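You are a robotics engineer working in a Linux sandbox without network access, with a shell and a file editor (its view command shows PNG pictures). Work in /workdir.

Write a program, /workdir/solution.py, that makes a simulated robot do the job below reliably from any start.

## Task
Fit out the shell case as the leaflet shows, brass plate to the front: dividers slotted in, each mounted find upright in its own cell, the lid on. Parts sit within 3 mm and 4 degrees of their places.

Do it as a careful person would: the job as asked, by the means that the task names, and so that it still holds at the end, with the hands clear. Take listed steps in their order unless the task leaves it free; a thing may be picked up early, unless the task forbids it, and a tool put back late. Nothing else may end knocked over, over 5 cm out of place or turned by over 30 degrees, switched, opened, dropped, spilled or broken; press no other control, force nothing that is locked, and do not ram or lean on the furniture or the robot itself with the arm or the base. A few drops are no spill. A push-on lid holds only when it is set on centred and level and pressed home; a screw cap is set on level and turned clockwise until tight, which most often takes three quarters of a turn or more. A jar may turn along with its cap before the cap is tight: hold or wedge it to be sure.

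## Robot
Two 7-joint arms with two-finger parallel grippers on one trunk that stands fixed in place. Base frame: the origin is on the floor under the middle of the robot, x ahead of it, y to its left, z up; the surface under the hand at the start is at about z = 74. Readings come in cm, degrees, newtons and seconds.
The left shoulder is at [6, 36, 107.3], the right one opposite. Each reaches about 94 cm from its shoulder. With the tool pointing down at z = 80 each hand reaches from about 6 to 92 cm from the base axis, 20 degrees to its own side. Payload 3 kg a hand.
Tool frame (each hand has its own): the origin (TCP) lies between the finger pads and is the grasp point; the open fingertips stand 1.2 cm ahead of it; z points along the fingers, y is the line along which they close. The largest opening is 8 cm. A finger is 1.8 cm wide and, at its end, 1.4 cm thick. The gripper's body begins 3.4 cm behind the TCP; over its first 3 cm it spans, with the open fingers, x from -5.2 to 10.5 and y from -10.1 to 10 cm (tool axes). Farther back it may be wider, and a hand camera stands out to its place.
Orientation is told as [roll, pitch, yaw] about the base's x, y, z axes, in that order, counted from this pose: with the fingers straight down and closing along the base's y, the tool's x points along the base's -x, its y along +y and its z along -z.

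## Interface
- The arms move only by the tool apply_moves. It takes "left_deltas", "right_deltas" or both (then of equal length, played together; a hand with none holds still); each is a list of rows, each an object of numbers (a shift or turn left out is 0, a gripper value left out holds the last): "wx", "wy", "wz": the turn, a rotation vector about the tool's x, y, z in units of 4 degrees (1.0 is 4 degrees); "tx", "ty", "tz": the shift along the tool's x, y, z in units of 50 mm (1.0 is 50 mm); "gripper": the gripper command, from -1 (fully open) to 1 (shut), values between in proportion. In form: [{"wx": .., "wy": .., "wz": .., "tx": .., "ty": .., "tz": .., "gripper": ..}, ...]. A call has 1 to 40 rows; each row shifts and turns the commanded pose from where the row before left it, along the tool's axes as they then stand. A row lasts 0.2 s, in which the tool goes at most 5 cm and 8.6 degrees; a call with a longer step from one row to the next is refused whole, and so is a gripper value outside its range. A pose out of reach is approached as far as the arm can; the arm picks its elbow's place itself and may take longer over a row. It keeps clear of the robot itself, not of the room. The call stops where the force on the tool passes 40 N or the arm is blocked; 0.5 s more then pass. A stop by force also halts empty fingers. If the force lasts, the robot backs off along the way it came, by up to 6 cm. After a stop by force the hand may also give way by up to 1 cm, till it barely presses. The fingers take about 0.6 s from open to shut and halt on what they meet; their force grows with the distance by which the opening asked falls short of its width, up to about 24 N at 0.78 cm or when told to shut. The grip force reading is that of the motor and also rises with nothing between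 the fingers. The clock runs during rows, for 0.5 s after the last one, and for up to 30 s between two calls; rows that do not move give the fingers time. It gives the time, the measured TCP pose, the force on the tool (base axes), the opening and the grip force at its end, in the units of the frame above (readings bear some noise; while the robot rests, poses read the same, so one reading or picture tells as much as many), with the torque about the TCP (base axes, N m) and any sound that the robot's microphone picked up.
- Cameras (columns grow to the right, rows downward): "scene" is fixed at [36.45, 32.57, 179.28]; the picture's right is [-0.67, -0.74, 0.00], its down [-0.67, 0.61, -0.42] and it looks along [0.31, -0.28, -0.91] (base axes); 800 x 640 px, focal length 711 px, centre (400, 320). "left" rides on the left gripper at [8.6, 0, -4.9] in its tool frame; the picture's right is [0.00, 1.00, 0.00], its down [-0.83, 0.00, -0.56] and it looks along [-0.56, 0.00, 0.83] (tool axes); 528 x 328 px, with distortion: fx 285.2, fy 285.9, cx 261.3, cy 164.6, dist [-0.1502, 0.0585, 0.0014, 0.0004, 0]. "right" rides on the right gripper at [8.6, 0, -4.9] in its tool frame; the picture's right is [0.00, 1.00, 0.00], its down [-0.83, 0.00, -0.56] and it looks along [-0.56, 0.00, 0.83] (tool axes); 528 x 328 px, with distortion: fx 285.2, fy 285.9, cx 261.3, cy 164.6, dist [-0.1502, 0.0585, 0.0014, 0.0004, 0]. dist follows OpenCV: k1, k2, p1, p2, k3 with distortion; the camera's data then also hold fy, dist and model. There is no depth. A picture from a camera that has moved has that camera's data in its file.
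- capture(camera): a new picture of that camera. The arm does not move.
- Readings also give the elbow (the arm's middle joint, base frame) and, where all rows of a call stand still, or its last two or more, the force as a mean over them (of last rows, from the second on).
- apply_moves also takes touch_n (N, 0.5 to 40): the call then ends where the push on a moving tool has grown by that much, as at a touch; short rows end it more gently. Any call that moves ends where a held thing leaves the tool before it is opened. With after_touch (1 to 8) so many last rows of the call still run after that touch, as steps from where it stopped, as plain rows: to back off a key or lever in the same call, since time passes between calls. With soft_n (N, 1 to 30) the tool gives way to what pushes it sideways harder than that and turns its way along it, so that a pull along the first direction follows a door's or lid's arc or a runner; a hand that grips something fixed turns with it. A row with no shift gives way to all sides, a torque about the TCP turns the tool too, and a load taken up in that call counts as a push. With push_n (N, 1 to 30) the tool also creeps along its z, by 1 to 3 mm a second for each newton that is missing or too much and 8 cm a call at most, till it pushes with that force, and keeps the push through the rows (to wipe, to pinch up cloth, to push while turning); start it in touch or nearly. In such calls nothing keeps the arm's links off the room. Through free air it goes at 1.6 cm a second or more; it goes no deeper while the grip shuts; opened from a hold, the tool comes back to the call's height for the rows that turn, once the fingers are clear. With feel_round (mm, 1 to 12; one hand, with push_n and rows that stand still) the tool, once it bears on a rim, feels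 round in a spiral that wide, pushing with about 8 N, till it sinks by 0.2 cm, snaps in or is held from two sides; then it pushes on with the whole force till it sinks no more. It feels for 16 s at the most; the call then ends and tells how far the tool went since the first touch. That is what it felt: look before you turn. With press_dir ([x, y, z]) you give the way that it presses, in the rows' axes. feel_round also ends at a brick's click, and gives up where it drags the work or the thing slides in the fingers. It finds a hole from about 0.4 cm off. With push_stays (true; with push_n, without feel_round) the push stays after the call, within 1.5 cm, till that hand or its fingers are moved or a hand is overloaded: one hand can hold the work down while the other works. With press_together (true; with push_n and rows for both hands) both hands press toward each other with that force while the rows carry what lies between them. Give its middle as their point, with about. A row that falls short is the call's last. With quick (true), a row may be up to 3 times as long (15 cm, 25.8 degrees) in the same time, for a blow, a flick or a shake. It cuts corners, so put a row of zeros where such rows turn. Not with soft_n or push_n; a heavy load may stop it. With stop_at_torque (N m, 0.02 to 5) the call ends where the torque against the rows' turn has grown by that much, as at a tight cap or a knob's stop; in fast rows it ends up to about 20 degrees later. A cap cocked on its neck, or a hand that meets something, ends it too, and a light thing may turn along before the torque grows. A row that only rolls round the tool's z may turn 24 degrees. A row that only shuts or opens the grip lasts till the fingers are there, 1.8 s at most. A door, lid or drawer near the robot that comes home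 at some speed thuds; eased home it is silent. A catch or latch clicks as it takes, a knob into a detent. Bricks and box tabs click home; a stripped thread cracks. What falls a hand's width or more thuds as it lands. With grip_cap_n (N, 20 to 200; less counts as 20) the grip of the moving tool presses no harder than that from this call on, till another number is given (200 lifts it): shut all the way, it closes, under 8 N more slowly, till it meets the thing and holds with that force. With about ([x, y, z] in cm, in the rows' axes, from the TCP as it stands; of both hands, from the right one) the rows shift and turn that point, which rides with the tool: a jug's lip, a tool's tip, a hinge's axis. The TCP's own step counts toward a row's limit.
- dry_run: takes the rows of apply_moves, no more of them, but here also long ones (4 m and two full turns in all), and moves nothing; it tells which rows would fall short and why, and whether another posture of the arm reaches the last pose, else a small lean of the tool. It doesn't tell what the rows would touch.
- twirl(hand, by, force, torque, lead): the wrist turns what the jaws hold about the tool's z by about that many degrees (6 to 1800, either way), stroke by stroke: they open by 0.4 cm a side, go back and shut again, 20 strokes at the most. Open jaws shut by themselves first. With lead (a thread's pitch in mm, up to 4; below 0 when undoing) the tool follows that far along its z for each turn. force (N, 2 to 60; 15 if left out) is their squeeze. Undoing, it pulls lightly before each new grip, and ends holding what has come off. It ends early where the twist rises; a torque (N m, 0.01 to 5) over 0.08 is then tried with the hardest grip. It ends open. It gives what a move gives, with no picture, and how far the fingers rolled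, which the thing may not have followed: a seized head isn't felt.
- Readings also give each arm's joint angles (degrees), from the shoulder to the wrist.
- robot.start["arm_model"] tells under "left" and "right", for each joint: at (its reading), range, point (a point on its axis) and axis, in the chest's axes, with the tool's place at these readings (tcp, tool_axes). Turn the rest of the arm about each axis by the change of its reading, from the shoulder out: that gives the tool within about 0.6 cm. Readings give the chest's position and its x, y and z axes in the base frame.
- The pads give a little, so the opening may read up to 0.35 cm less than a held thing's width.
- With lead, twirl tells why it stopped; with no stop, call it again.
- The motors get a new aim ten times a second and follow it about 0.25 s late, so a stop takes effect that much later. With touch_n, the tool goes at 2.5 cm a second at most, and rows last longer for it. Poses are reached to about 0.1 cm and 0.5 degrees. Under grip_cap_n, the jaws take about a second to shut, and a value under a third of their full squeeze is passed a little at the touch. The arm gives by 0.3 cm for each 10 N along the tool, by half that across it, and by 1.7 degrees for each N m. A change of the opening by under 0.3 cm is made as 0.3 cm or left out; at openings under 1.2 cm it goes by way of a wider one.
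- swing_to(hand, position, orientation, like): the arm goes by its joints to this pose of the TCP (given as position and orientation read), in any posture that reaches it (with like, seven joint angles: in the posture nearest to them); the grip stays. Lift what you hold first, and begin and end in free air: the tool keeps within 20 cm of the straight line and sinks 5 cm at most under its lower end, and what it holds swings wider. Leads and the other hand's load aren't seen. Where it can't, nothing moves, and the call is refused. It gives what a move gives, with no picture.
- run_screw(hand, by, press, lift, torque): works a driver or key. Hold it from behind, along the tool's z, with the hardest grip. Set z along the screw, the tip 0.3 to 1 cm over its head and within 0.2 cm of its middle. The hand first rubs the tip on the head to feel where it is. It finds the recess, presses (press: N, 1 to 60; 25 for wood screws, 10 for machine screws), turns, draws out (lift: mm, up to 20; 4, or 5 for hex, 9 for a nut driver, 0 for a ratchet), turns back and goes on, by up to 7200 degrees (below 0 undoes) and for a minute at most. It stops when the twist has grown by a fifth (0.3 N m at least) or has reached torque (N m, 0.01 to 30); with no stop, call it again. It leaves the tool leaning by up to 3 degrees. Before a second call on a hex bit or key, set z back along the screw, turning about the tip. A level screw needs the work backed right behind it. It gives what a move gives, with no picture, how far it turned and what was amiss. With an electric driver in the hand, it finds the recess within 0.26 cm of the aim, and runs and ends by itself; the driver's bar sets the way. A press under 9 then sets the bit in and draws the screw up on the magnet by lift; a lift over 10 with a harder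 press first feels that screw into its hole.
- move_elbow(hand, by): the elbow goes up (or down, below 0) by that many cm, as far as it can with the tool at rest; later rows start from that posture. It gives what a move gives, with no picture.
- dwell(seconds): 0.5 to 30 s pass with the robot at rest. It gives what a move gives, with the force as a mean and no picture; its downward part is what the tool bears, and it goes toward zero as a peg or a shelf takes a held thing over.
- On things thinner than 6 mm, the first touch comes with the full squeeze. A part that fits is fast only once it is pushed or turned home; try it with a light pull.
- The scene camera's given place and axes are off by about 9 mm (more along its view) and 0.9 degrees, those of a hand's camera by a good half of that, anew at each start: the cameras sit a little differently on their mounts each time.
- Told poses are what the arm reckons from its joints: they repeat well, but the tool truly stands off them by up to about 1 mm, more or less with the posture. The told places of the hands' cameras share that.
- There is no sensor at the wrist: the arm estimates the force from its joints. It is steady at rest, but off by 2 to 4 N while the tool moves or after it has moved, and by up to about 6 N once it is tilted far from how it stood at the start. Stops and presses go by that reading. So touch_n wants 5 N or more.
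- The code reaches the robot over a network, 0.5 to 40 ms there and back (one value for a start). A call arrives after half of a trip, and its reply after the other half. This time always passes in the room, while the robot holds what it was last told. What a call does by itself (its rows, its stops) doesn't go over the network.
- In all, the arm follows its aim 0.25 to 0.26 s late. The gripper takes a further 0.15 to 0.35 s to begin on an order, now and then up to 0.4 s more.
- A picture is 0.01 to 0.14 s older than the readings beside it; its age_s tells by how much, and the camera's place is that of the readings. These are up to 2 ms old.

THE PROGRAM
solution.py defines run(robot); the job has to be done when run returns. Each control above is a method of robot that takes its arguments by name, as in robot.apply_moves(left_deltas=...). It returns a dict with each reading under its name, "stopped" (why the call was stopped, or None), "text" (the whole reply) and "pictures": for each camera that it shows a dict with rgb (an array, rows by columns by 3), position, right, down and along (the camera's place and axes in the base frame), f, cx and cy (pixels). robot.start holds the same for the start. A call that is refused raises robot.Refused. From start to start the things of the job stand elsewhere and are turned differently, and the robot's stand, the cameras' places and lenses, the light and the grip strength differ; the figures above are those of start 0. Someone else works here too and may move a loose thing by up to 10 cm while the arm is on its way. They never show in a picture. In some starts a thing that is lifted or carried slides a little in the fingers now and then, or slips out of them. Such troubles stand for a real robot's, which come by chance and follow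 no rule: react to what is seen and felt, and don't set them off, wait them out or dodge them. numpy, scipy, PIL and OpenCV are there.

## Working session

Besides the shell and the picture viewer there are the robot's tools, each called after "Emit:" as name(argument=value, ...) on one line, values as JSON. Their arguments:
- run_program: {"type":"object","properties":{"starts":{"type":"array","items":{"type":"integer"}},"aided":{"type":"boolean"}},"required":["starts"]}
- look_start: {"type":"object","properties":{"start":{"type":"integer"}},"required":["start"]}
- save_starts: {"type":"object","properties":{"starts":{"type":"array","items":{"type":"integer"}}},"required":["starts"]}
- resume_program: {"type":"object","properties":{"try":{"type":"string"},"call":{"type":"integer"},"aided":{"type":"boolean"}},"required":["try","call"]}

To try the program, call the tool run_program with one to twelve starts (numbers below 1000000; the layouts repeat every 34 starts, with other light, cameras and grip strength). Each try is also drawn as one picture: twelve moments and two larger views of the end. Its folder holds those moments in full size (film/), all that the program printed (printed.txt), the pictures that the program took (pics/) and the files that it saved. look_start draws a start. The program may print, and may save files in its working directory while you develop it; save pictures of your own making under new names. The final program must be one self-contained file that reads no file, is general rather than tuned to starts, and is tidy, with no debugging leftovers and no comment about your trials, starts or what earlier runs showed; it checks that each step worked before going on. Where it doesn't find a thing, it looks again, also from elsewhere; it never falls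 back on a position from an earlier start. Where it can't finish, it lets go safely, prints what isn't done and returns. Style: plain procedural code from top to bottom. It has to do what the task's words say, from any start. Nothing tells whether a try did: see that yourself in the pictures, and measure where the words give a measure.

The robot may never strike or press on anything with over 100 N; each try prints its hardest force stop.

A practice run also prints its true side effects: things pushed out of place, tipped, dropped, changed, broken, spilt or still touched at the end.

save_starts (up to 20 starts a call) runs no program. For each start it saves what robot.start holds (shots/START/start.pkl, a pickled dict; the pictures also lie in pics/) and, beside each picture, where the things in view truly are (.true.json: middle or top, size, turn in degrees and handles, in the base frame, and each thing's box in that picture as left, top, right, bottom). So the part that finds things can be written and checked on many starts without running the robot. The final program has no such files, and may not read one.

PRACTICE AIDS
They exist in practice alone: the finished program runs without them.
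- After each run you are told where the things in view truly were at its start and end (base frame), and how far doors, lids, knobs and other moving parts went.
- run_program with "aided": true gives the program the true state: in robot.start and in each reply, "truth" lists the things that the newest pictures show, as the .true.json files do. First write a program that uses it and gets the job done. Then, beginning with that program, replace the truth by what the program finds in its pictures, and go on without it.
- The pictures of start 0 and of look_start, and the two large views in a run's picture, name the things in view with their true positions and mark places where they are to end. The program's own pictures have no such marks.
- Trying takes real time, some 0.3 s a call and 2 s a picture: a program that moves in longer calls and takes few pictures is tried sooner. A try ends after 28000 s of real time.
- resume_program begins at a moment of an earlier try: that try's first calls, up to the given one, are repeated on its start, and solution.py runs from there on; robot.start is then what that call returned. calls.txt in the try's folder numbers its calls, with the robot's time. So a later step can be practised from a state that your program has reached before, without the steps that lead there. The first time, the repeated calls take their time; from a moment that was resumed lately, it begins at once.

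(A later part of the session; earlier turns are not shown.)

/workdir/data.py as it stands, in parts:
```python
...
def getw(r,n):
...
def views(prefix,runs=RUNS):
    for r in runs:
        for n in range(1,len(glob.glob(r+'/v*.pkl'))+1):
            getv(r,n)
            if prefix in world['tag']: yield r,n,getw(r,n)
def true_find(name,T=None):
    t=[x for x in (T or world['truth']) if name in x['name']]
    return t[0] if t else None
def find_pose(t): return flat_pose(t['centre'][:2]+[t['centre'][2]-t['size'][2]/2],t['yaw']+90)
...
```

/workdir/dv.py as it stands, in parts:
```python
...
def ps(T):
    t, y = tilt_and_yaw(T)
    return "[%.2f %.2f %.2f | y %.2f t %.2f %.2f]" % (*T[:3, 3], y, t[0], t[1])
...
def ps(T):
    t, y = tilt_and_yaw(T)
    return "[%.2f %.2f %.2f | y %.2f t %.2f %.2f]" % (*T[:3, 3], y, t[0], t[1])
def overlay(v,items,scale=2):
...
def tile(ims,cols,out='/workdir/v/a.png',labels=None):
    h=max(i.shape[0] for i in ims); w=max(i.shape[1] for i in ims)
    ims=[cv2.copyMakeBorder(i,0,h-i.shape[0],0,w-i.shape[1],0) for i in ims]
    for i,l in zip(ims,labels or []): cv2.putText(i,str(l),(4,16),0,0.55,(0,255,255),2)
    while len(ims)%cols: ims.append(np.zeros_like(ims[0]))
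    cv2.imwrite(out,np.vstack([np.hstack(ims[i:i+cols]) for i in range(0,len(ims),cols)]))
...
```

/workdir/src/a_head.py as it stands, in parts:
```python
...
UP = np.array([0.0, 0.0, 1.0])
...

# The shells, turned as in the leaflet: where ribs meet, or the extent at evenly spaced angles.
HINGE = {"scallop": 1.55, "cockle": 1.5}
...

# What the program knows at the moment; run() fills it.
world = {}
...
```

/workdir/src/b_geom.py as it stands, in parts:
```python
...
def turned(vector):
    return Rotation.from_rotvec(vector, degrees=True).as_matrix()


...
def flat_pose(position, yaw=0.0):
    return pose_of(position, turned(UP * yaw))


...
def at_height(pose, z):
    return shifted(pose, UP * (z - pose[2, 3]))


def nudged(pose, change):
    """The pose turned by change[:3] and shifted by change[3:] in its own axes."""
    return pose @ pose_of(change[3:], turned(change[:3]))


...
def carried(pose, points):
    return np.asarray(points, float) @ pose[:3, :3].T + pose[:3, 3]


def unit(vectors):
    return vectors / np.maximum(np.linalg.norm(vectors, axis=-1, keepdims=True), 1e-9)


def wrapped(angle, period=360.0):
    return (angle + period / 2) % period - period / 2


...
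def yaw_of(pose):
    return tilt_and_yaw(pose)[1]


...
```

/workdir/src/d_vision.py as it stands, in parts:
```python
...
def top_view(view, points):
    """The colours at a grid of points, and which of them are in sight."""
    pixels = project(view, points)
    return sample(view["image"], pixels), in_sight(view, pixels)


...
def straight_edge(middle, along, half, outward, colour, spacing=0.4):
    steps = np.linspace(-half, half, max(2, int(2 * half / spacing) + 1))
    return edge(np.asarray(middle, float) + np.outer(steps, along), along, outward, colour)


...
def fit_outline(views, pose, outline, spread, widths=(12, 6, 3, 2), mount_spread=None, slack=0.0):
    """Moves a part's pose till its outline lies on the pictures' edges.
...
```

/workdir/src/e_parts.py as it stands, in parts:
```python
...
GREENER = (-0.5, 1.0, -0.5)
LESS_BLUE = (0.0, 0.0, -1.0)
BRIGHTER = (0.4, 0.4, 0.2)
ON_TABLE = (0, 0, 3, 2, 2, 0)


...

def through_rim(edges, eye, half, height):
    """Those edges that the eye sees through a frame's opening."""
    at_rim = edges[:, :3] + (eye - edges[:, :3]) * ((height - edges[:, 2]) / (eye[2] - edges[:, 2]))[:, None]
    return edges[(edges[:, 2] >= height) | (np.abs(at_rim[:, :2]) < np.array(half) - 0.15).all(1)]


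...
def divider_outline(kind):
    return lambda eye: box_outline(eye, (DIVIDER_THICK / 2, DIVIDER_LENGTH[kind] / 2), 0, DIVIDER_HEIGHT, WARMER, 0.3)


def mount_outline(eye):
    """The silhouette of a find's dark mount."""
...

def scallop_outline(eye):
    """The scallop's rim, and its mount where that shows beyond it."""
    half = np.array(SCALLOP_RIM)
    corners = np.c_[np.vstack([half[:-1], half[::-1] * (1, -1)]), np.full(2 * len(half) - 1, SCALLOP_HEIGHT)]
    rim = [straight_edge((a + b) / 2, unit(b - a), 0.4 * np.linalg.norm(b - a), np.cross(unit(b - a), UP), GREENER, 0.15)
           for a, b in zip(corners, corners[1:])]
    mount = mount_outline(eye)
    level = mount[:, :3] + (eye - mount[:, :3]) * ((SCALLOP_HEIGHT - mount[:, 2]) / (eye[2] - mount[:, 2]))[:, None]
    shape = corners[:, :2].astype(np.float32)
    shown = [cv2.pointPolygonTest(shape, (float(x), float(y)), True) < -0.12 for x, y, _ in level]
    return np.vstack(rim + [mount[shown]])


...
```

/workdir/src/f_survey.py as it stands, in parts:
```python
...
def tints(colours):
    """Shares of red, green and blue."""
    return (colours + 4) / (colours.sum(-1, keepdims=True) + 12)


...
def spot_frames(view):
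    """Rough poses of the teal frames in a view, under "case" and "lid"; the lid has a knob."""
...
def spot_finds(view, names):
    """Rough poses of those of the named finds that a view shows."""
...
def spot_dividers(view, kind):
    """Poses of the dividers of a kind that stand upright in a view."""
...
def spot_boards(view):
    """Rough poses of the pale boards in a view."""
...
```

View /workdir/v/a.png

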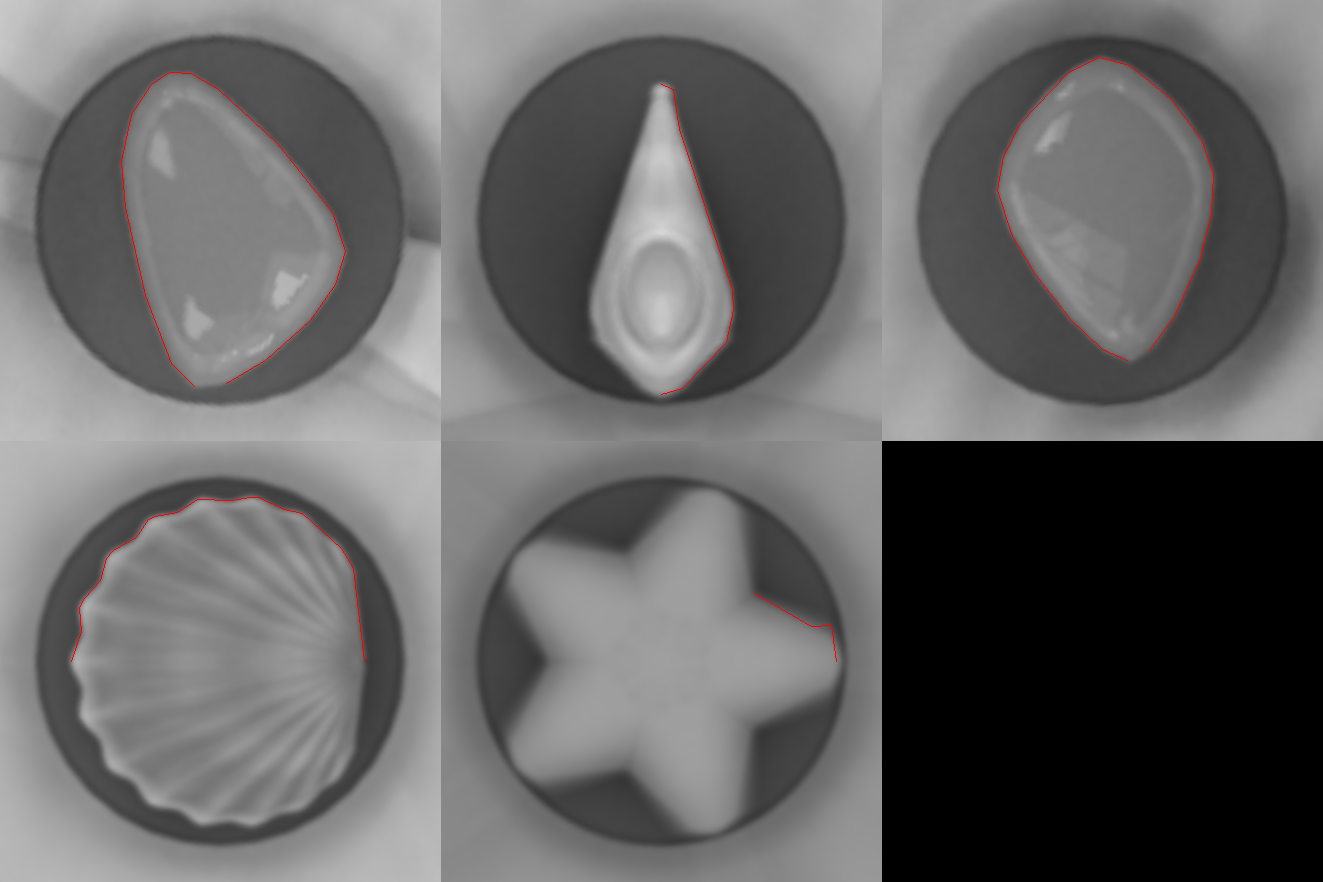

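```bash
cd /workdir && python3 - <<'E'
s=open('src/a_head.py').read()
i=s.index('# The shells, turned as'); j=s.index('# What the program knows')
s=s[:i]+'''# The shells, turned as in the leaflet: their rims (half or a fifth of a regular one), where ribs meet.
SHELL_RIM = {
    "green sea glass": ((0.06, -1.63), (0.9, -1.0), (1.25, -0.31), (1.12, 0.08), (-0.02, 1.31), (-0.45, 1.5),
                        (-0.89, 1.06), (-0.99, 0.4), (-0.75, -0.75), (-0.49, -1.43), (-0.26, -1.66)),
    "blue sea glass": ((0.25, -1.4), (0.72, -0.96), (1.09, 0.06), (1.11, 0.47), (0.68, 1.24), (-0.03, 1.66),
                       (-0.82, 0.99), (-1.05, 0.3), (-0.67, -0.56), (0.0, -1.29)),
    "beige whelk": ((0, -1.78), (0.65, -1.22), (0.72, -0.72), (0.1, 1.3), (-0.1, 1.3), (-0.72, -0.72), (-0.65, -1.22)),
    "cockle": ((1.44, 0), (1.33, 0.93), (0.84, 1.48), (0.34, 1.65), (0.11, 1.61), (-0.21, 1.63), (-0.43, 1.49),
               (-0.7, 1.44), (-0.84, 1.24), (-1.12, 1.08), (-1.2, 0.81), (-1.41, 0.57), (-1.39, 0.3), (-1.49, 0)),
    "scallop": ((1.7, 0), (1.68, 0.65), (1.25, 0.8), (0.9, 1.57), (0.5, 1.93), (0, 2.05), (-0.69, 1.88),
                (-1.41, 1.18), (-1.62, 0.5), (-1.66, 0)),
    "orange starfish": ((1.75, -0.2), (1.75, 0.2), (0.93, 0.68)),
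    "white sand dollar": ((0.6, -0.44), (0.6, 0.0), (0.57, 0.19), (0.6, 0.44))}
RIM_HEIGHT = 1.4
HINGE = {"scallop": 1.55, "cockle": 1.5}
FIVEFOLD = ("orange starfish", "white sand dollar")
PETAL_ANGLE = 54.0

'''+s[j:]
s=s.replace(''',
    "white sand dollar": ((0.6, -0.44), (0.6, 0.0), (0.57, 0.19), (0.6, 0.44))}''','}')
open('src/a_head.py','w').write(s)
s=open('src/e_parts.py').read()
i=s.index('def scallop_outline')
s=s[:i]+'''def shell_corners(name):
    """The corners of a shell's rim, anticlockwise."""
    kind = name.split()[-1]
    corners = np.array(SHELL_RIM[kind if kind in HINGE else name])
    if kind in HINGE:
        corners = np.vstack([corners[:-1], corners[:0:-1] * (1, -1)])
    if name in FIVEFOLD:
        corners = np.vstack([corners @ turned(UP * 72 * k)[:2, :2].T for k in range(5)])
    return np.c_[corners, np.full(len(corners), RIM_HEIGHT)]


def find_outline(name):
    """A find as seen from above: the shell's rim, and the mount where it shows beyond that."""
    if name == "white sand dollar":
        return mount_outline
    corners = shell_corners(name)
    colour = GREENER if "scallop" in name else DARKER
    rim = [straight_edge((a + b) / 2, unit(b - a), 0.35 * np.linalg.norm(b - a), np.cross(unit(b - a), UP), colour, 0.1)
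           for a, b in zip(corners, np.roll(corners, -1, 0))]

    def outline(eye):
        mount = mount_outline(eye)
        level = sighted_at(mount[:, :3], eye, RIM_HEIGHT)
        inside = [cv2.pointPolygonTest(corners[:, :2].astype(np.float32), (x, y), True) for x, y, _ in level.tolist()]
        return np.vstack(rim + [mount[np.array(inside) < -0.12]])
    return outline


def ring_colours(view, pose, height, radii):
    """The colours on rings round a find's middle at every half degree, and their places as x + iy."""
    places = np.outer(radii, np.exp(1j * np.radians(np.arange(0, 360, 0.5))))
    points = np.stack([places.real, places.imag, np.full(places.shape, height)], -1)
    return top_view(view, carried(pose, points))[0], places


def shell_turn(view, name, pose):
    """By about how much a find is turned against the given pose, from a view from above."""
    kind = name.split()[-1]
    if kind in HINGE:
        radii = np.arange(0.5, 1.35, 0.025)
        colours, places = ring_colours(view, pose, 1.7, radii)
        shade = ndimage.gaussian_filter(np.log(colours.sum(-1) + 1), (1, 3), mode=("nearest", "wrap"))
        slope = np.gradient(shade, radii, axis=0) + 1j * np.gradient(shade, np.radians(0.5), axis=1) / radii[:, None]
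        seen = -slope ** 2 / (np.abs(slope) ** 2 + np.median(np.abs(slope)) ** 2)
        ribs = (places - HINGE[kind]) / places
        expected = (ribs / np.abs(ribs)) ** 2 * (np.abs(places - HINGE[kind]) > 0.7)
    elif name == "white sand dollar":
        colours, places = ring_colours(view, pose, 1.8, np.arange(0.4, 1.0, 0.025))
        seen = ndimage.grey_closing(colours.sum(-1), (1, 31), mode="wrap") - colours.sum(-1)
        expected = np.cos(5 * (np.angle(places) - np.radians(PETAL_ANGLE)))
    else:
        colours, places = ring_colours(view, pose, RIM_HEIGHT, np.arange(0.3, 1.8, 0.025))
        low, high = np.percentile(colours.max(-1), (12, 88))
        seen = np.clip(4 * (colours.max(-1) - low) / (high - low) - 0.8, 0, 1)
        corners = shell_corners(name) @ (1, 1j, 0)
        expected = np.abs(places) < np.interp(np.angle(places), np.angle(corners), np.abs(corners), period=2 * np.pi)
    match = np.fft.ifft(np.fft.fft(seen) * np.fft.fft(expected).conj()).real.sum(0)
    return wrapped(0.5 * match.argmax(), 72 if name in FIVEFOLD else 360)


def fit_find(view, name, pose, tilt=0.0):
    """A find's pose from a view from above, and the share of its outline that was matched."""
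    outline = find_outline(name)
    pose = fit_outline([view], pose, mount_outline, (0, 0, 0, 1, 1, 0), (12, 6, 4))[0]
    for widths in ((5, 3), (3, 2, 1.5)):
        pose = nudged(pose, (0, 0, shell_turn(view, name, pose), 0, 0, 0))
        pose, share, _ = fit_outline([view], pose, outline, (tilt, tilt, 4 * (name in SHELL_RIM or name.split()[-1] in HINGE), 1, 1, 0.05), widths)
    return pose, share
'''
s=s.replace('''def through_rim(edges, eye, half, height):
    """Those edges that the eye sees through a frame's opening."""
    at_rim = edges[:, :3] + (eye - edges[:, :3]) * ((height - edges[:, 2]) / (eye[2] - edges[:, 2]))[:, None]
''','''def sighted_at(points, eye, height):
    """Where the lines from the eye to the points pass a height."""
    return points + (eye - points) * ((height - points[:, 2]) / (eye[2] - points[:, 2]))[:, None]


def through_rim(edges, eye, half, height):
    """Those edges that the eye sees through a frame's opening."""
    at_rim = sighted_at(edges[:, :3], eye, height)
''').replace('BRIGHTER = (0.4, 0.4, 0.2)\n','BRIGHTER = (0.4, 0.4, 0.2)\nDARKER = (-0.3, -0.5, -0.3)\n')
s=s.replace('4 * (name in SHELL_RIM or name.split()[-1] in HINGE)','4 * (outline is not mount_outline)')
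open('src/e_parts.py','w').write(s)
E
cat > t11.py <<'E'
from data import *
E={}
for r,n,v in views('top '):
    name=world['tag'].split('mounted ')[1]; t=true_find(name)
    if t['tilt']: continue
    f=spot_finds(v,[name])
    P,s=fit_find(v,name,at_height(f[name],find_pose(t)[2,3]))
    E.setdefault(name,[]).append('%.1f(%.2f)'%(wrapped(yaw_of(P)-t['yaw']-90,72 if name in FIVEFOLD else 360),s))
for k,e in E.items(): print(k,e)
for r,n,v in views('overview'):
    kind=world['tag'].split()[0]; T=world['T0']
    print(r,n,world['tag'],[(t['centre'][:2],t['yaw']+90) for t in T if kind+' div' in t['name'] or (kind=='overview' and 'shell board' in t['name'])])
    if kind=='overview':
        for b in spot_boards(v): P,s,_=fit_outline([v],b,board_outline,ON_TABLE); print('   board',ps(b),ps(P),s)
    else: spot_dividers(v,kind)
for r,n,v in views('lid'):
    t=[x for x in world['T0'] if 'case lid'==x['name'][-8:]][0]; f=spot_frames(v)
    P,s,d=fit_outline([v],at_height(f['lid'],74.8) if 'lid' in f else flat_pose(t['centre'][:2]+[74.8],t['yaw']+90),lid_outline,ON_TABLE); print(world['tag'],list(f),ps(P),round(s,2),t['centre'],t['yaw']+90)
E
python3 t11.py
```

```text
green sea glass ['0.4(0.90)', '1.3(1.00)', '0.6(0.94)', '-0.3(0.94)']
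pink scallop ['-0.1(0.86)', '-0.0(0.91)', '0.6(0.86)', '-0.1(0.86)']
beige whelk ['-1.8(0.92)', '0.5(0.93)', '1.0(0.90)', '-1.8(0.87)']
blue sea glass ['-0.4(0.92)', '0.6(0.98)', '0.8(0.91)', '-1.2(0.88)']
yellow cockle ['-0.5(1.00)', '0.1(1.00)', '-0.3(1.00)', '-0.5(0.99)']
orange starfish ['1.4(0.79)', '0.6(0.80)', '1.0(0.83)', '1.0(0.83)']
white sand dollar ['0.5(1.00)', '0.0(1.00)', '0.0(1.00)', '0.5(0.98)']
brown cockle ['-0.4(0.99)', '-0.4(0.96)', '0.1(0.95)']
purple scallop ['-1.0(0.88)', '0.4(0.81)']
runs/010_start16 7 overview [([72.8, -23.5], 0.0)]
   board [73.60 -23.60 74.00 | y 0.00 t 0.00 0.00] [72.59 -23.39 74.00 | y 0.07 t 0.00 0.00] 0.6381578947368421
runs/010_start16 20 short overview [([82.6, -23.5], 0.0), ([87.4, -23.5], 0.0)]
short 0.8 [87.32 -23.41 74.80 | y 0.10 t 0.00 0.00] 0.86
short 0.78 [82.66 -23.50 74.80 | y 0.03 t 0.00 0.00] 0.51
short 0.62 [87.31 -19.25 74.80 | y 0.05 t 0.00 0.00] 0.68
short 0.61 [87.33 -25.79 74.80 | y 0.12 t 0.00 0.00] 0.72
short 0.6 [82.65 -20.04 74.80 | y 0.12 t 0.00 0.00] 0.36
short 0.6 [82.66 -25.36 74.80 | y 0.06 t 0.00 0.00] 0.42
short 0.53 [95.87 -2.23 74.80 | y -2.20 t 0.00 0.00] 0.63
short 0.5 [96.90 2.19 74.80 | y -18.98 t 0.00 0.00] 0.17
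runs/010_start16 21 short overview [([82.6, -23.5], 0.0), ([87.4, -23.5], 0.0)]
short 0.8 [82.47 -23.42 74.80 | y 0.14 t 0.00 0.00] 0.72
short 0.78 [87.33 -23.41 74.80 | y 0.19 t 0.00 0.00] 0.82
short 0.63 [82.49 -20.21 74.80 | y -0.28 t 0.00 0.00] 0.51
short 0.62 [82.48 -26.39 74.80 | y 0.28 t 0.00 0.00] 0.61
short 0.61 [87.33 -19.58 74.80 | y 0.19 t 0.00 0.00] 0.63
short 0.61 [87.35 -26.20 74.80 | y 0.12 t 0.00 0.00] 0.65
short 0.51 [82.51 -17.27 74.80 | y -0.45 t 0.00 0.00] 0.44
short 0.49 [95.37 -7.63 74.80 | y -6.28 t 0.00 0.00] 0.38
runs/010_start16 31 long overview [([82.4, 34.2], -1.0), ([87.2, 34.1], -1.0)]
long 0.87 [82.34 34.19 74.80 | y -0.49 t 0.00 0.00] 0.68
long 0.78 [87.17 34.13 74.80 | y -0.71 t 0.00 0.00] 0.86
long 0.71 [82.41 37.15 74.80 | y -0.64 t 0.00 0.00] 0.56
long 0.68 [82.33 30.75 74.80 | y -0.42 t 0.00 0.00] 0.5
long 0.62 [87.13 30.77 74.80 | y -0.70 t 0.00 0.00] 0.66
long 0.59 [87.21 37.31 74.80 | y -0.70 t 0.00 0.00] 0.67
long 0.59 [82.47 41.51 74.80 | y -1.04 t 0.00 0.00] 0.33
long 0.58 [82.29 27.00 74.80 | y -0.43 t 0.00 0.00] 0.48
runs/010_start16 32 long overview [([82.4, 34.2], -1.0), ([87.2, 34.1], -1.0)]
long 0.9 [82.35 34.16 74.80 | y -0.50 t 0.00 0.00] 0.7
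long 0.79 [87.16 34.15 74.80 | y -0.74 t 0.00 0.00] 0.85
long 0.74 [82.41 37.27 74.80 | y -0.68 t 0.00 0.00] 0.56
long 0.71 [82.32 30.12 74.80 | y -0.50 t 0.00 0.00] 0.54
long 0.63 [87.12 30.19 74.80 | y -0.72 t 0.00 0.00] 0.63
long 0.63 [87.21 37.50 74.80 | y -0.77 t 0.00 0.00] 0.64
long 0.61 [82.43 39.60 74.80 | y -0.78 t 0.00 0.00] 0.48
long 0.58 [82.28 26.85 74.80 | y -0.64 t 0.00 0.00] 0.58
runs/011_start1 7 overview []
   board [77.60 -25.20 74.00 | y -2.00 t 0.00 0.00] [76.93 -24.99 74.00 | y -3.13 t 0.00 0.00] 0.756578947368421
runs/011_start1 20 short overview [([86.7, -25.4], -3.0), ([91.5, -25.7], -3.0)]
short 0.92 [98.02 -7.54 74.80 | y -0.54 t 0.00 0.00] 0.51
short 0.88 [98.01 -8.98 74.80 | y -0.52 t 0.00 0.00] 0.55
short 0.79 [91.56 -25.76 74.80 | y -3.04 t 0.00 0.00] 0.84
short 0.78 [98.06 -1.75 74.80 | y -0.40 t 0.00 0.00] 0.52
short 0.76 [86.76 -25.49 74.80 | y -3.16 t 0.00 0.00] 0.86
short 0.72 [97.99 -12.25 74.80 | y -0.46 t 0.00 0.00] 0.41
short 0.63 [86.66 -27.50 74.80 | y -3.19 t 0.00 0.00] 0.69
short 0.61 [91.68 -23.40 74.80 | y -3.02 t 0.00 0.00] 0.67
runs/011_start1 21 short overview [([86.7, -25.4], -3.0), ([91.5, -25.7], -3.0)]
short 0.77 [91.59 -25.73 74.80 | y -3.09 t 0.00 0.00] 0.84
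short 0.72 [97.86 -7.23 74.80 | y -0.71 t 0.00 0.00] 0.67
short 0.68 [86.79 -25.49 74.80 | y -3.09 t 0.00 0.00] 0.82
short 0.68 [97.83 -9.66 74.80 | y -0.51 t 0.00 0.00] 0.61
short 0.63 [91.80 -21.82 74.80 | y -3.15 t 0.00 0.00] 0.62
short 0.6 [91.43 -28.98 74.80 | y -2.99 t 0.00 0.00] 0.66
short 0.6 [98.01 -3.75 74.80 | y -11.73 t 0.00 0.00] 0.18
short 0.57 [86.90 -23.51 74.80 | y -3.11 t 0.00 0.00] 0.67
runs/011_start1 31 long overview [([85.4, 34.3], 4.0), ([90.2, 34.6], 4.0)]
long 0.76 [85.47 34.25 74.80 | y 3.91 t 0.00 0.00] 0.87
long 0.66 [85.68 31.34 74.80 | y 3.80 t 0.00 0.00] 0.67
long 0.63 [90.25 34.56 74.80 | y 3.86 t 0.00 0.00] 0.85
long 0.59 [85.26 37.45 74.80 | y 3.98 t 0.00 0.00] 0.66
long 0.58 [98.20 14.37 74.80 | y -0.31 t 0.00 0.00] 0.53
long 0.54 [85.98 26.91 74.80 | y 3.86 t 0.00 0.00] 0.53
long 0.52 [90.51 30.72 74.80 | y 3.91 t 0.00 0.00] 0.65
long 0.5 [90.00 38.22 74.80 | y 3.84 t 0.00 0.00] 0.67
runs/011_start1 32 long overview [([85.4, 34.3], 4.0), ([90.2, 34.6], 4.0)]
long 0.73 [85.48 34.25 74.80 | y 3.85 t 0.00 0.00] 0.82
long 0.64 [85.28 37.30 74.80 | y 3.83 t 0.00 0.00] 0.63
long 0.58 [85.76 30.07 74.80 | y 3.88 t 0.00 0.00] 0.61
long 0.56 [90.27 34.57 74.80 | y 3.84 t 0.00 0.00] 0.85
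long 0.51 [85.02 41.14 74.80 | y 3.75 t 0.00 0.00] 0.57
long 0.49 [85.98 26.89 74.80 | y 3.94 t 0.00 0.00] 0.59
long 0.46 [90.02 38.39 74.80 | y 3.82 t 0.00 0.00] 0.62
long 0.46 [90.64 29.17 74.80 | y 3.96 t 0.00 0.00] 0.6
runs/011_start8 7 overview [([72.8, -23.5], 0.0)]
   board [73.60 -23.60 74.00 | y 0.00 t 0.00 0.00] [72.71 -23.49 74.00 | y -0.13 t 0.00 0.00] 0.7006802721088435
runs/011_start8 20 short overview [([82.6, -23.5], 0.0), ([87.4, -23.5], 0.0)]
short 0.6 [82.59 -23.49 74.80 | y -0.26 t 0.00 0.00] 0.75
short 0.5 [87.39 -23.47 74.80 | y -0.11 t 0.00 0.00] 0.85
short 0.48 [82.61 -19.80 74.80 | y -0.30 t 0.00 0.00] 0.61
short 0.46 [98.13 2.72 74.80 | y -11.93 t 0.00 0.00] 0.1
short 0.45 [82.59 -25.47 74.80 | y -0.35 t 0.00 0.00] 0.64
short 0.45 [97.05 -0.71 74.80 | y -11.93 t 0.00 0.00] 0.07
short 0.43 [99.32 6.15 74.80 | y -17.79 t 0.00 0.00] 0.09
short 0.41 [87.40 -20.53 74.80 | y -0.12 t 0.00 0.00] 0.71
runs/011_start8 21 short overview [([82.6, -23.5], 0.0), ([87.4, -23.5], 0.0)]
short 0.49 [82.55 -23.39 74.80 | y -0.42 t 0.00 0.00] 0.56
short 0.41 [87.42 -23.39 74.80 | y -0.13 t 0.00 0.00] 0.77
short 0.4 [82.61 -17.25 74.80 | y -0.56 t 0.00 0.00] 0.41
short 0.37 [97.23 -7.04 74.80 | y -3.18 t 0.00 0.00] 0.18
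short 0.36 [97.55 -0.28 74.80 | y -3.41 t 0.00 0.00] 0.22
short 0.35 [82.57 -25.98 74.80 | y -0.20 t 0.00 0.00] 0.44
runs/011_start8 31 long overview [([81.6, 33.3], -3.0), ([86.4, 33.1], -3.0)]
long 0.66 [94.87 13.98 74.80 | y 12.70 t 0.00 0.00] 0.55
long 0.64 [93.63 19.48 74.80 | y 12.72 t 0.00 0.00] 0.54
long 0.63 [95.49 11.23 74.80 | y 12.69 t 0.00 0.00] 0.57
long 0.63 [81.46 33.26 74.80 | y -2.65 t 0.00 0.00] 0.6
long 0.57 [96.47 6.85 74.80 | y 12.66 t 0.00 0.00] 0.57
long 0.55 [93.48 20.15 74.80 | y 12.73 t 0.00 0.00] 0.55
long 0.52 [81.34 30.31 74.80 | y -2.50 t 0.00 0.00] 0.47
long 0.5 [81.74 36.04 74.80 | y -2.62 t 0.00 0.00] 0.41
runs/011_start8 32 long overview [([81.6, 33.3], -3.0), ([86.4, 33.1], -3.0)]
long 0.63 [81.50 33.19 74.80 | y -2.61 t 0.00 0.00] 0.59
long 0.57 [94.27 16.27 74.80 | y 12.76 t 0.00 0.00] 0.57
long 0.52 [81.36 29.88 74.80 | y -2.50 t 0.00 0.00] 0.48
long 0.48 [81.21 26.34 74.80 | y -2.43 t 0.00 0.00] 0.51
long 0.48 [94.98 13.16 74.80 | y 12.86 t 0.00 0.00] 0.59
long 0.46 [93.46 19.83 74.80 | y 12.73 t 0.00 0.00] 0.55
long 0.45 [81.71 36.11 74.80 | y -2.70 t 0.00 0.00] 0.46
long 0.42 [95.82 9.45 74.80 | y 12.95 t 0.00 0.00] 0.54
runs/011_start64 7 overview []
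   board [73.60 -13.60 74.00 | y 0.00 t 0.00 0.00] [72.76 -13.52 74.00 | y -0.05 t 0.00 0.00] 0.7210884353741497
runs/011_start64 20 short overview [([82.6, -13.5], 0.0), ([87.4, -13.5], 0.0)]
short 0.84 [91.84 6.58 74.80 | y -1.44 t 0.00 0.00] 0.48
short 0.69 [91.74 2.24 74.80 | y -1.28 t 0.00 0.00] 0.35
short 0.64 [91.91 9.05 74.80 | y -1.49 t 0.00 0.00] 0.51
short 0.63 [82.63 -13.40 74.80 | y -0.01 t 0.00 0.00] 0.84
short 0.58 [97.12 15.35 74.80 | y -42.76 t 0.00 0.00] 0.08
short 0.53 [91.66 -0.33 74.80 | y 0.38 t 0.00 0.00] 0.34
short 0.52 [92.75 13.50 74.80 | y -52.00 t 0.00 0.00] 0.0
short 0.5 [82.64 -10.33 74.80 | y 0.06 t 0.00 0.00] 0.64
runs/011_start64 21 short overview [([82.6, -13.5], 0.0), ([87.4, -13.5], 0.0)]
short 0.63 [91.56 0.24 74.80 | y -1.39 t 0.00 0.00] 0.36
short 0.63 [91.65 3.74 74.80 | y -1.40 t 0.00 0.00] 0.48
short 0.57 [91.73 7.24 74.80 | y -1.47 t 0.00 0.00] 0.51
short 0.52 [82.58 -13.36 74.80 | y -0.27 t 0.00 0.00] 0.58
short 0.43 [89.22 -3.71 74.80 | y -15.73 t 0.00 0.00] 0.11
short 0.43 [82.64 -6.25 74.80 | y -0.44 t 0.00 0.00] 0.42
short 0.41 [94.86 1.10 74.80 | y -55.13 t 0.00 0.00] 0.26
short 0.38 [91.82 10.58 74.80 | y -1.46 t 0.00 0.00] 0.51
runs/011_start64 31 long overview [([81.0, 41.9], -5.0), ([85.7, 41.5], -5.0)]
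long 0.78 [92.38 24.50 74.80 | y -1.59 t 0.00 0.00] 0.53
long 0.7 [92.50 28.94 74.80 | y -1.46 t 0.00 0.00] 0.6
long 0.68 [92.29 21.38 74.80 | y -1.63 t 0.00 0.00] 0.59
long 0.63 [81.01 41.89 74.80 | y -5.31 t 0.00 0.00] 0.67
long 0.58 [92.56 31.49 74.80 | y -1.41 t 0.00 0.00] 0.47
long 0.53 [92.21 18.61 74.80 | y -1.62 t 0.00 0.00] 0.57
long 0.53 [80.67 38.30 74.80 | y -5.23 t 0.00 0.00] 0.48
long 0.48 [98.75 9.50 74.80 | y 50.00 t 0.00 0.00] 0.0
runs/011_start64 32 long overview [([81.0, 41.9], -5.0), ([85.7, 41.5], -5.0)]
long 0.63 [81.00 41.90 74.80 | y -5.33 t 0.00 0.00] 0.63
long 0.55 [92.28 28.95 74.80 | y -1.47 t 0.00 0.00] 0.62
long 0.52 [80.63 37.93 74.80 | y -5.19 t 0.00 0.00] 0.46
long 0.52 [92.19 25.53 74.80 | y -1.37 t 0.00 0.00] 0.62
long 0.46 [92.12 22.32 74.80 | y -1.15 t 0.00 0.00] 0.62
long 0.45 [81.31 45.17 74.80 | y -5.35 t 0.00 0.00] 0.44
long 0.43 [80.25 33.80 74.80 | y -5.29 t 0.00 0.00] 0.45
long 0.42 [92.33 30.90 74.80 | y -1.57 t 0.00 0.00] 0.5
lid ['lid'] [67.00 32.25 74.80 | y 73.78 t 0.00 0.00] 0.89 [67.1, 32.2, 76.5] 74.0
lid hover ['lid'] [67.00 32.20 74.80 | y 73.94 t 0.00 0.00] 0.68 [67.1, 32.2, 76.5] 74.0
lid ['lid'] [70.47 33.27 74.80 | y 3.81 t 0.00 0.00] 0.88 [70.5, 33.3, 76.5] 4.0
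lid hover ['lid'] [70.48 33.19 74.80 | y 3.73 t 0.00 0.00] 0.66 [70.5, 33.3, 76.5] 4.0
lid ['lid'] [66.51 34.05 74.80 | y -2.84 t 0.00 0.00] 0.88 [66.6, 34.1, 76.5] -3.0
lid hover ['lid'] [66.52 34.04 74.80 | y -2.87 t 0.00 0.00] 0.65 [66.6, 34.1, 76.5] -3.0
lid ['lid'] [66.07 43.30 74.80 | y -5.42 t 0.00 0.00] 0.88 [66.0, 43.3, 76.5] -5.0
lid hover ['lid'] [66.06 43.32 74.80 | y -5.68 t 0.00 0.00] 0.68 [66.0, 43.3, 76.5] -5.0
```

```bash
cd /workdir && cat > t14.py <<'E'
from data import *
ims=[]
for r,n in (('runs/011_start8',31),('runs/011_start64',31),('runs/011_start64',20),('runs/011_start8',20)):
    v=getw(r,n); t=tints(v['image']); g=np.clip((0.25-(t[...,0]-t[...,2]))/0.25*255,0,255).astype(np.uint8)
    T=world['T0']; kind=world['tag'].split()[0]
    ims+= [overlay(v,[(flat_pose(x['centre'][:2]+[74.8],x['yaw']+90),divider_outline(kind)) for x in T if kind+' div' in x['name']],1.4), cv2.resize(cv2.cvtColor(g,cv2.COLOR_GRAY2BGR),None,fx=1.4,fy=1.4)]
    print([ (x['centre'][0], np.round(np.median(np.subtract(*tints(top_view(v,carried(flat_pose(x['centre'][:2]+[74.8],x['yaw']+90),[[[0,y,z] for y in np.arange(-9,9,.3)]]))[0][0]).T[::2])),3)) for x in T if kind+' div' in x['name'] for z in (1.3,2.0,2.6)])
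tile(ims,2)
E
python3 t14.py
```

```text
[(81.6, np.float32(0.07)), (81.6, np.float32(0.062)), (81.6, np.float32(0.057)), (86.4, np.float32(0.078)), (86.4, np.float32(0.073)), (86.4, np.float32(0.078))]
[(81.0, np.float32(0.073)), (81.0, np.float32(0.071)), (81.0, np.float32(0.051)), (85.7, np.float32(0.079)), (85.7, np.float32(0.082)), (85.7, np.float32(0.061))]
[(82.6, np.float32(0.076)), (82.6, np.float32(0.076)), (82.6, np.float32(0.053)), (87.4, np.float32(0.078)), (87.4, np.float32(0.085)), (87.4, np.float32(0.065))]
[(82.6, np.float32(0.076)), (82.6, np.float32(0.072)), (82.6, np.float32(0.054)), (87.4, np.float32(0.074)), (87.4, np.float32(0.077)), (87.4, np.float32(0.072))]
```

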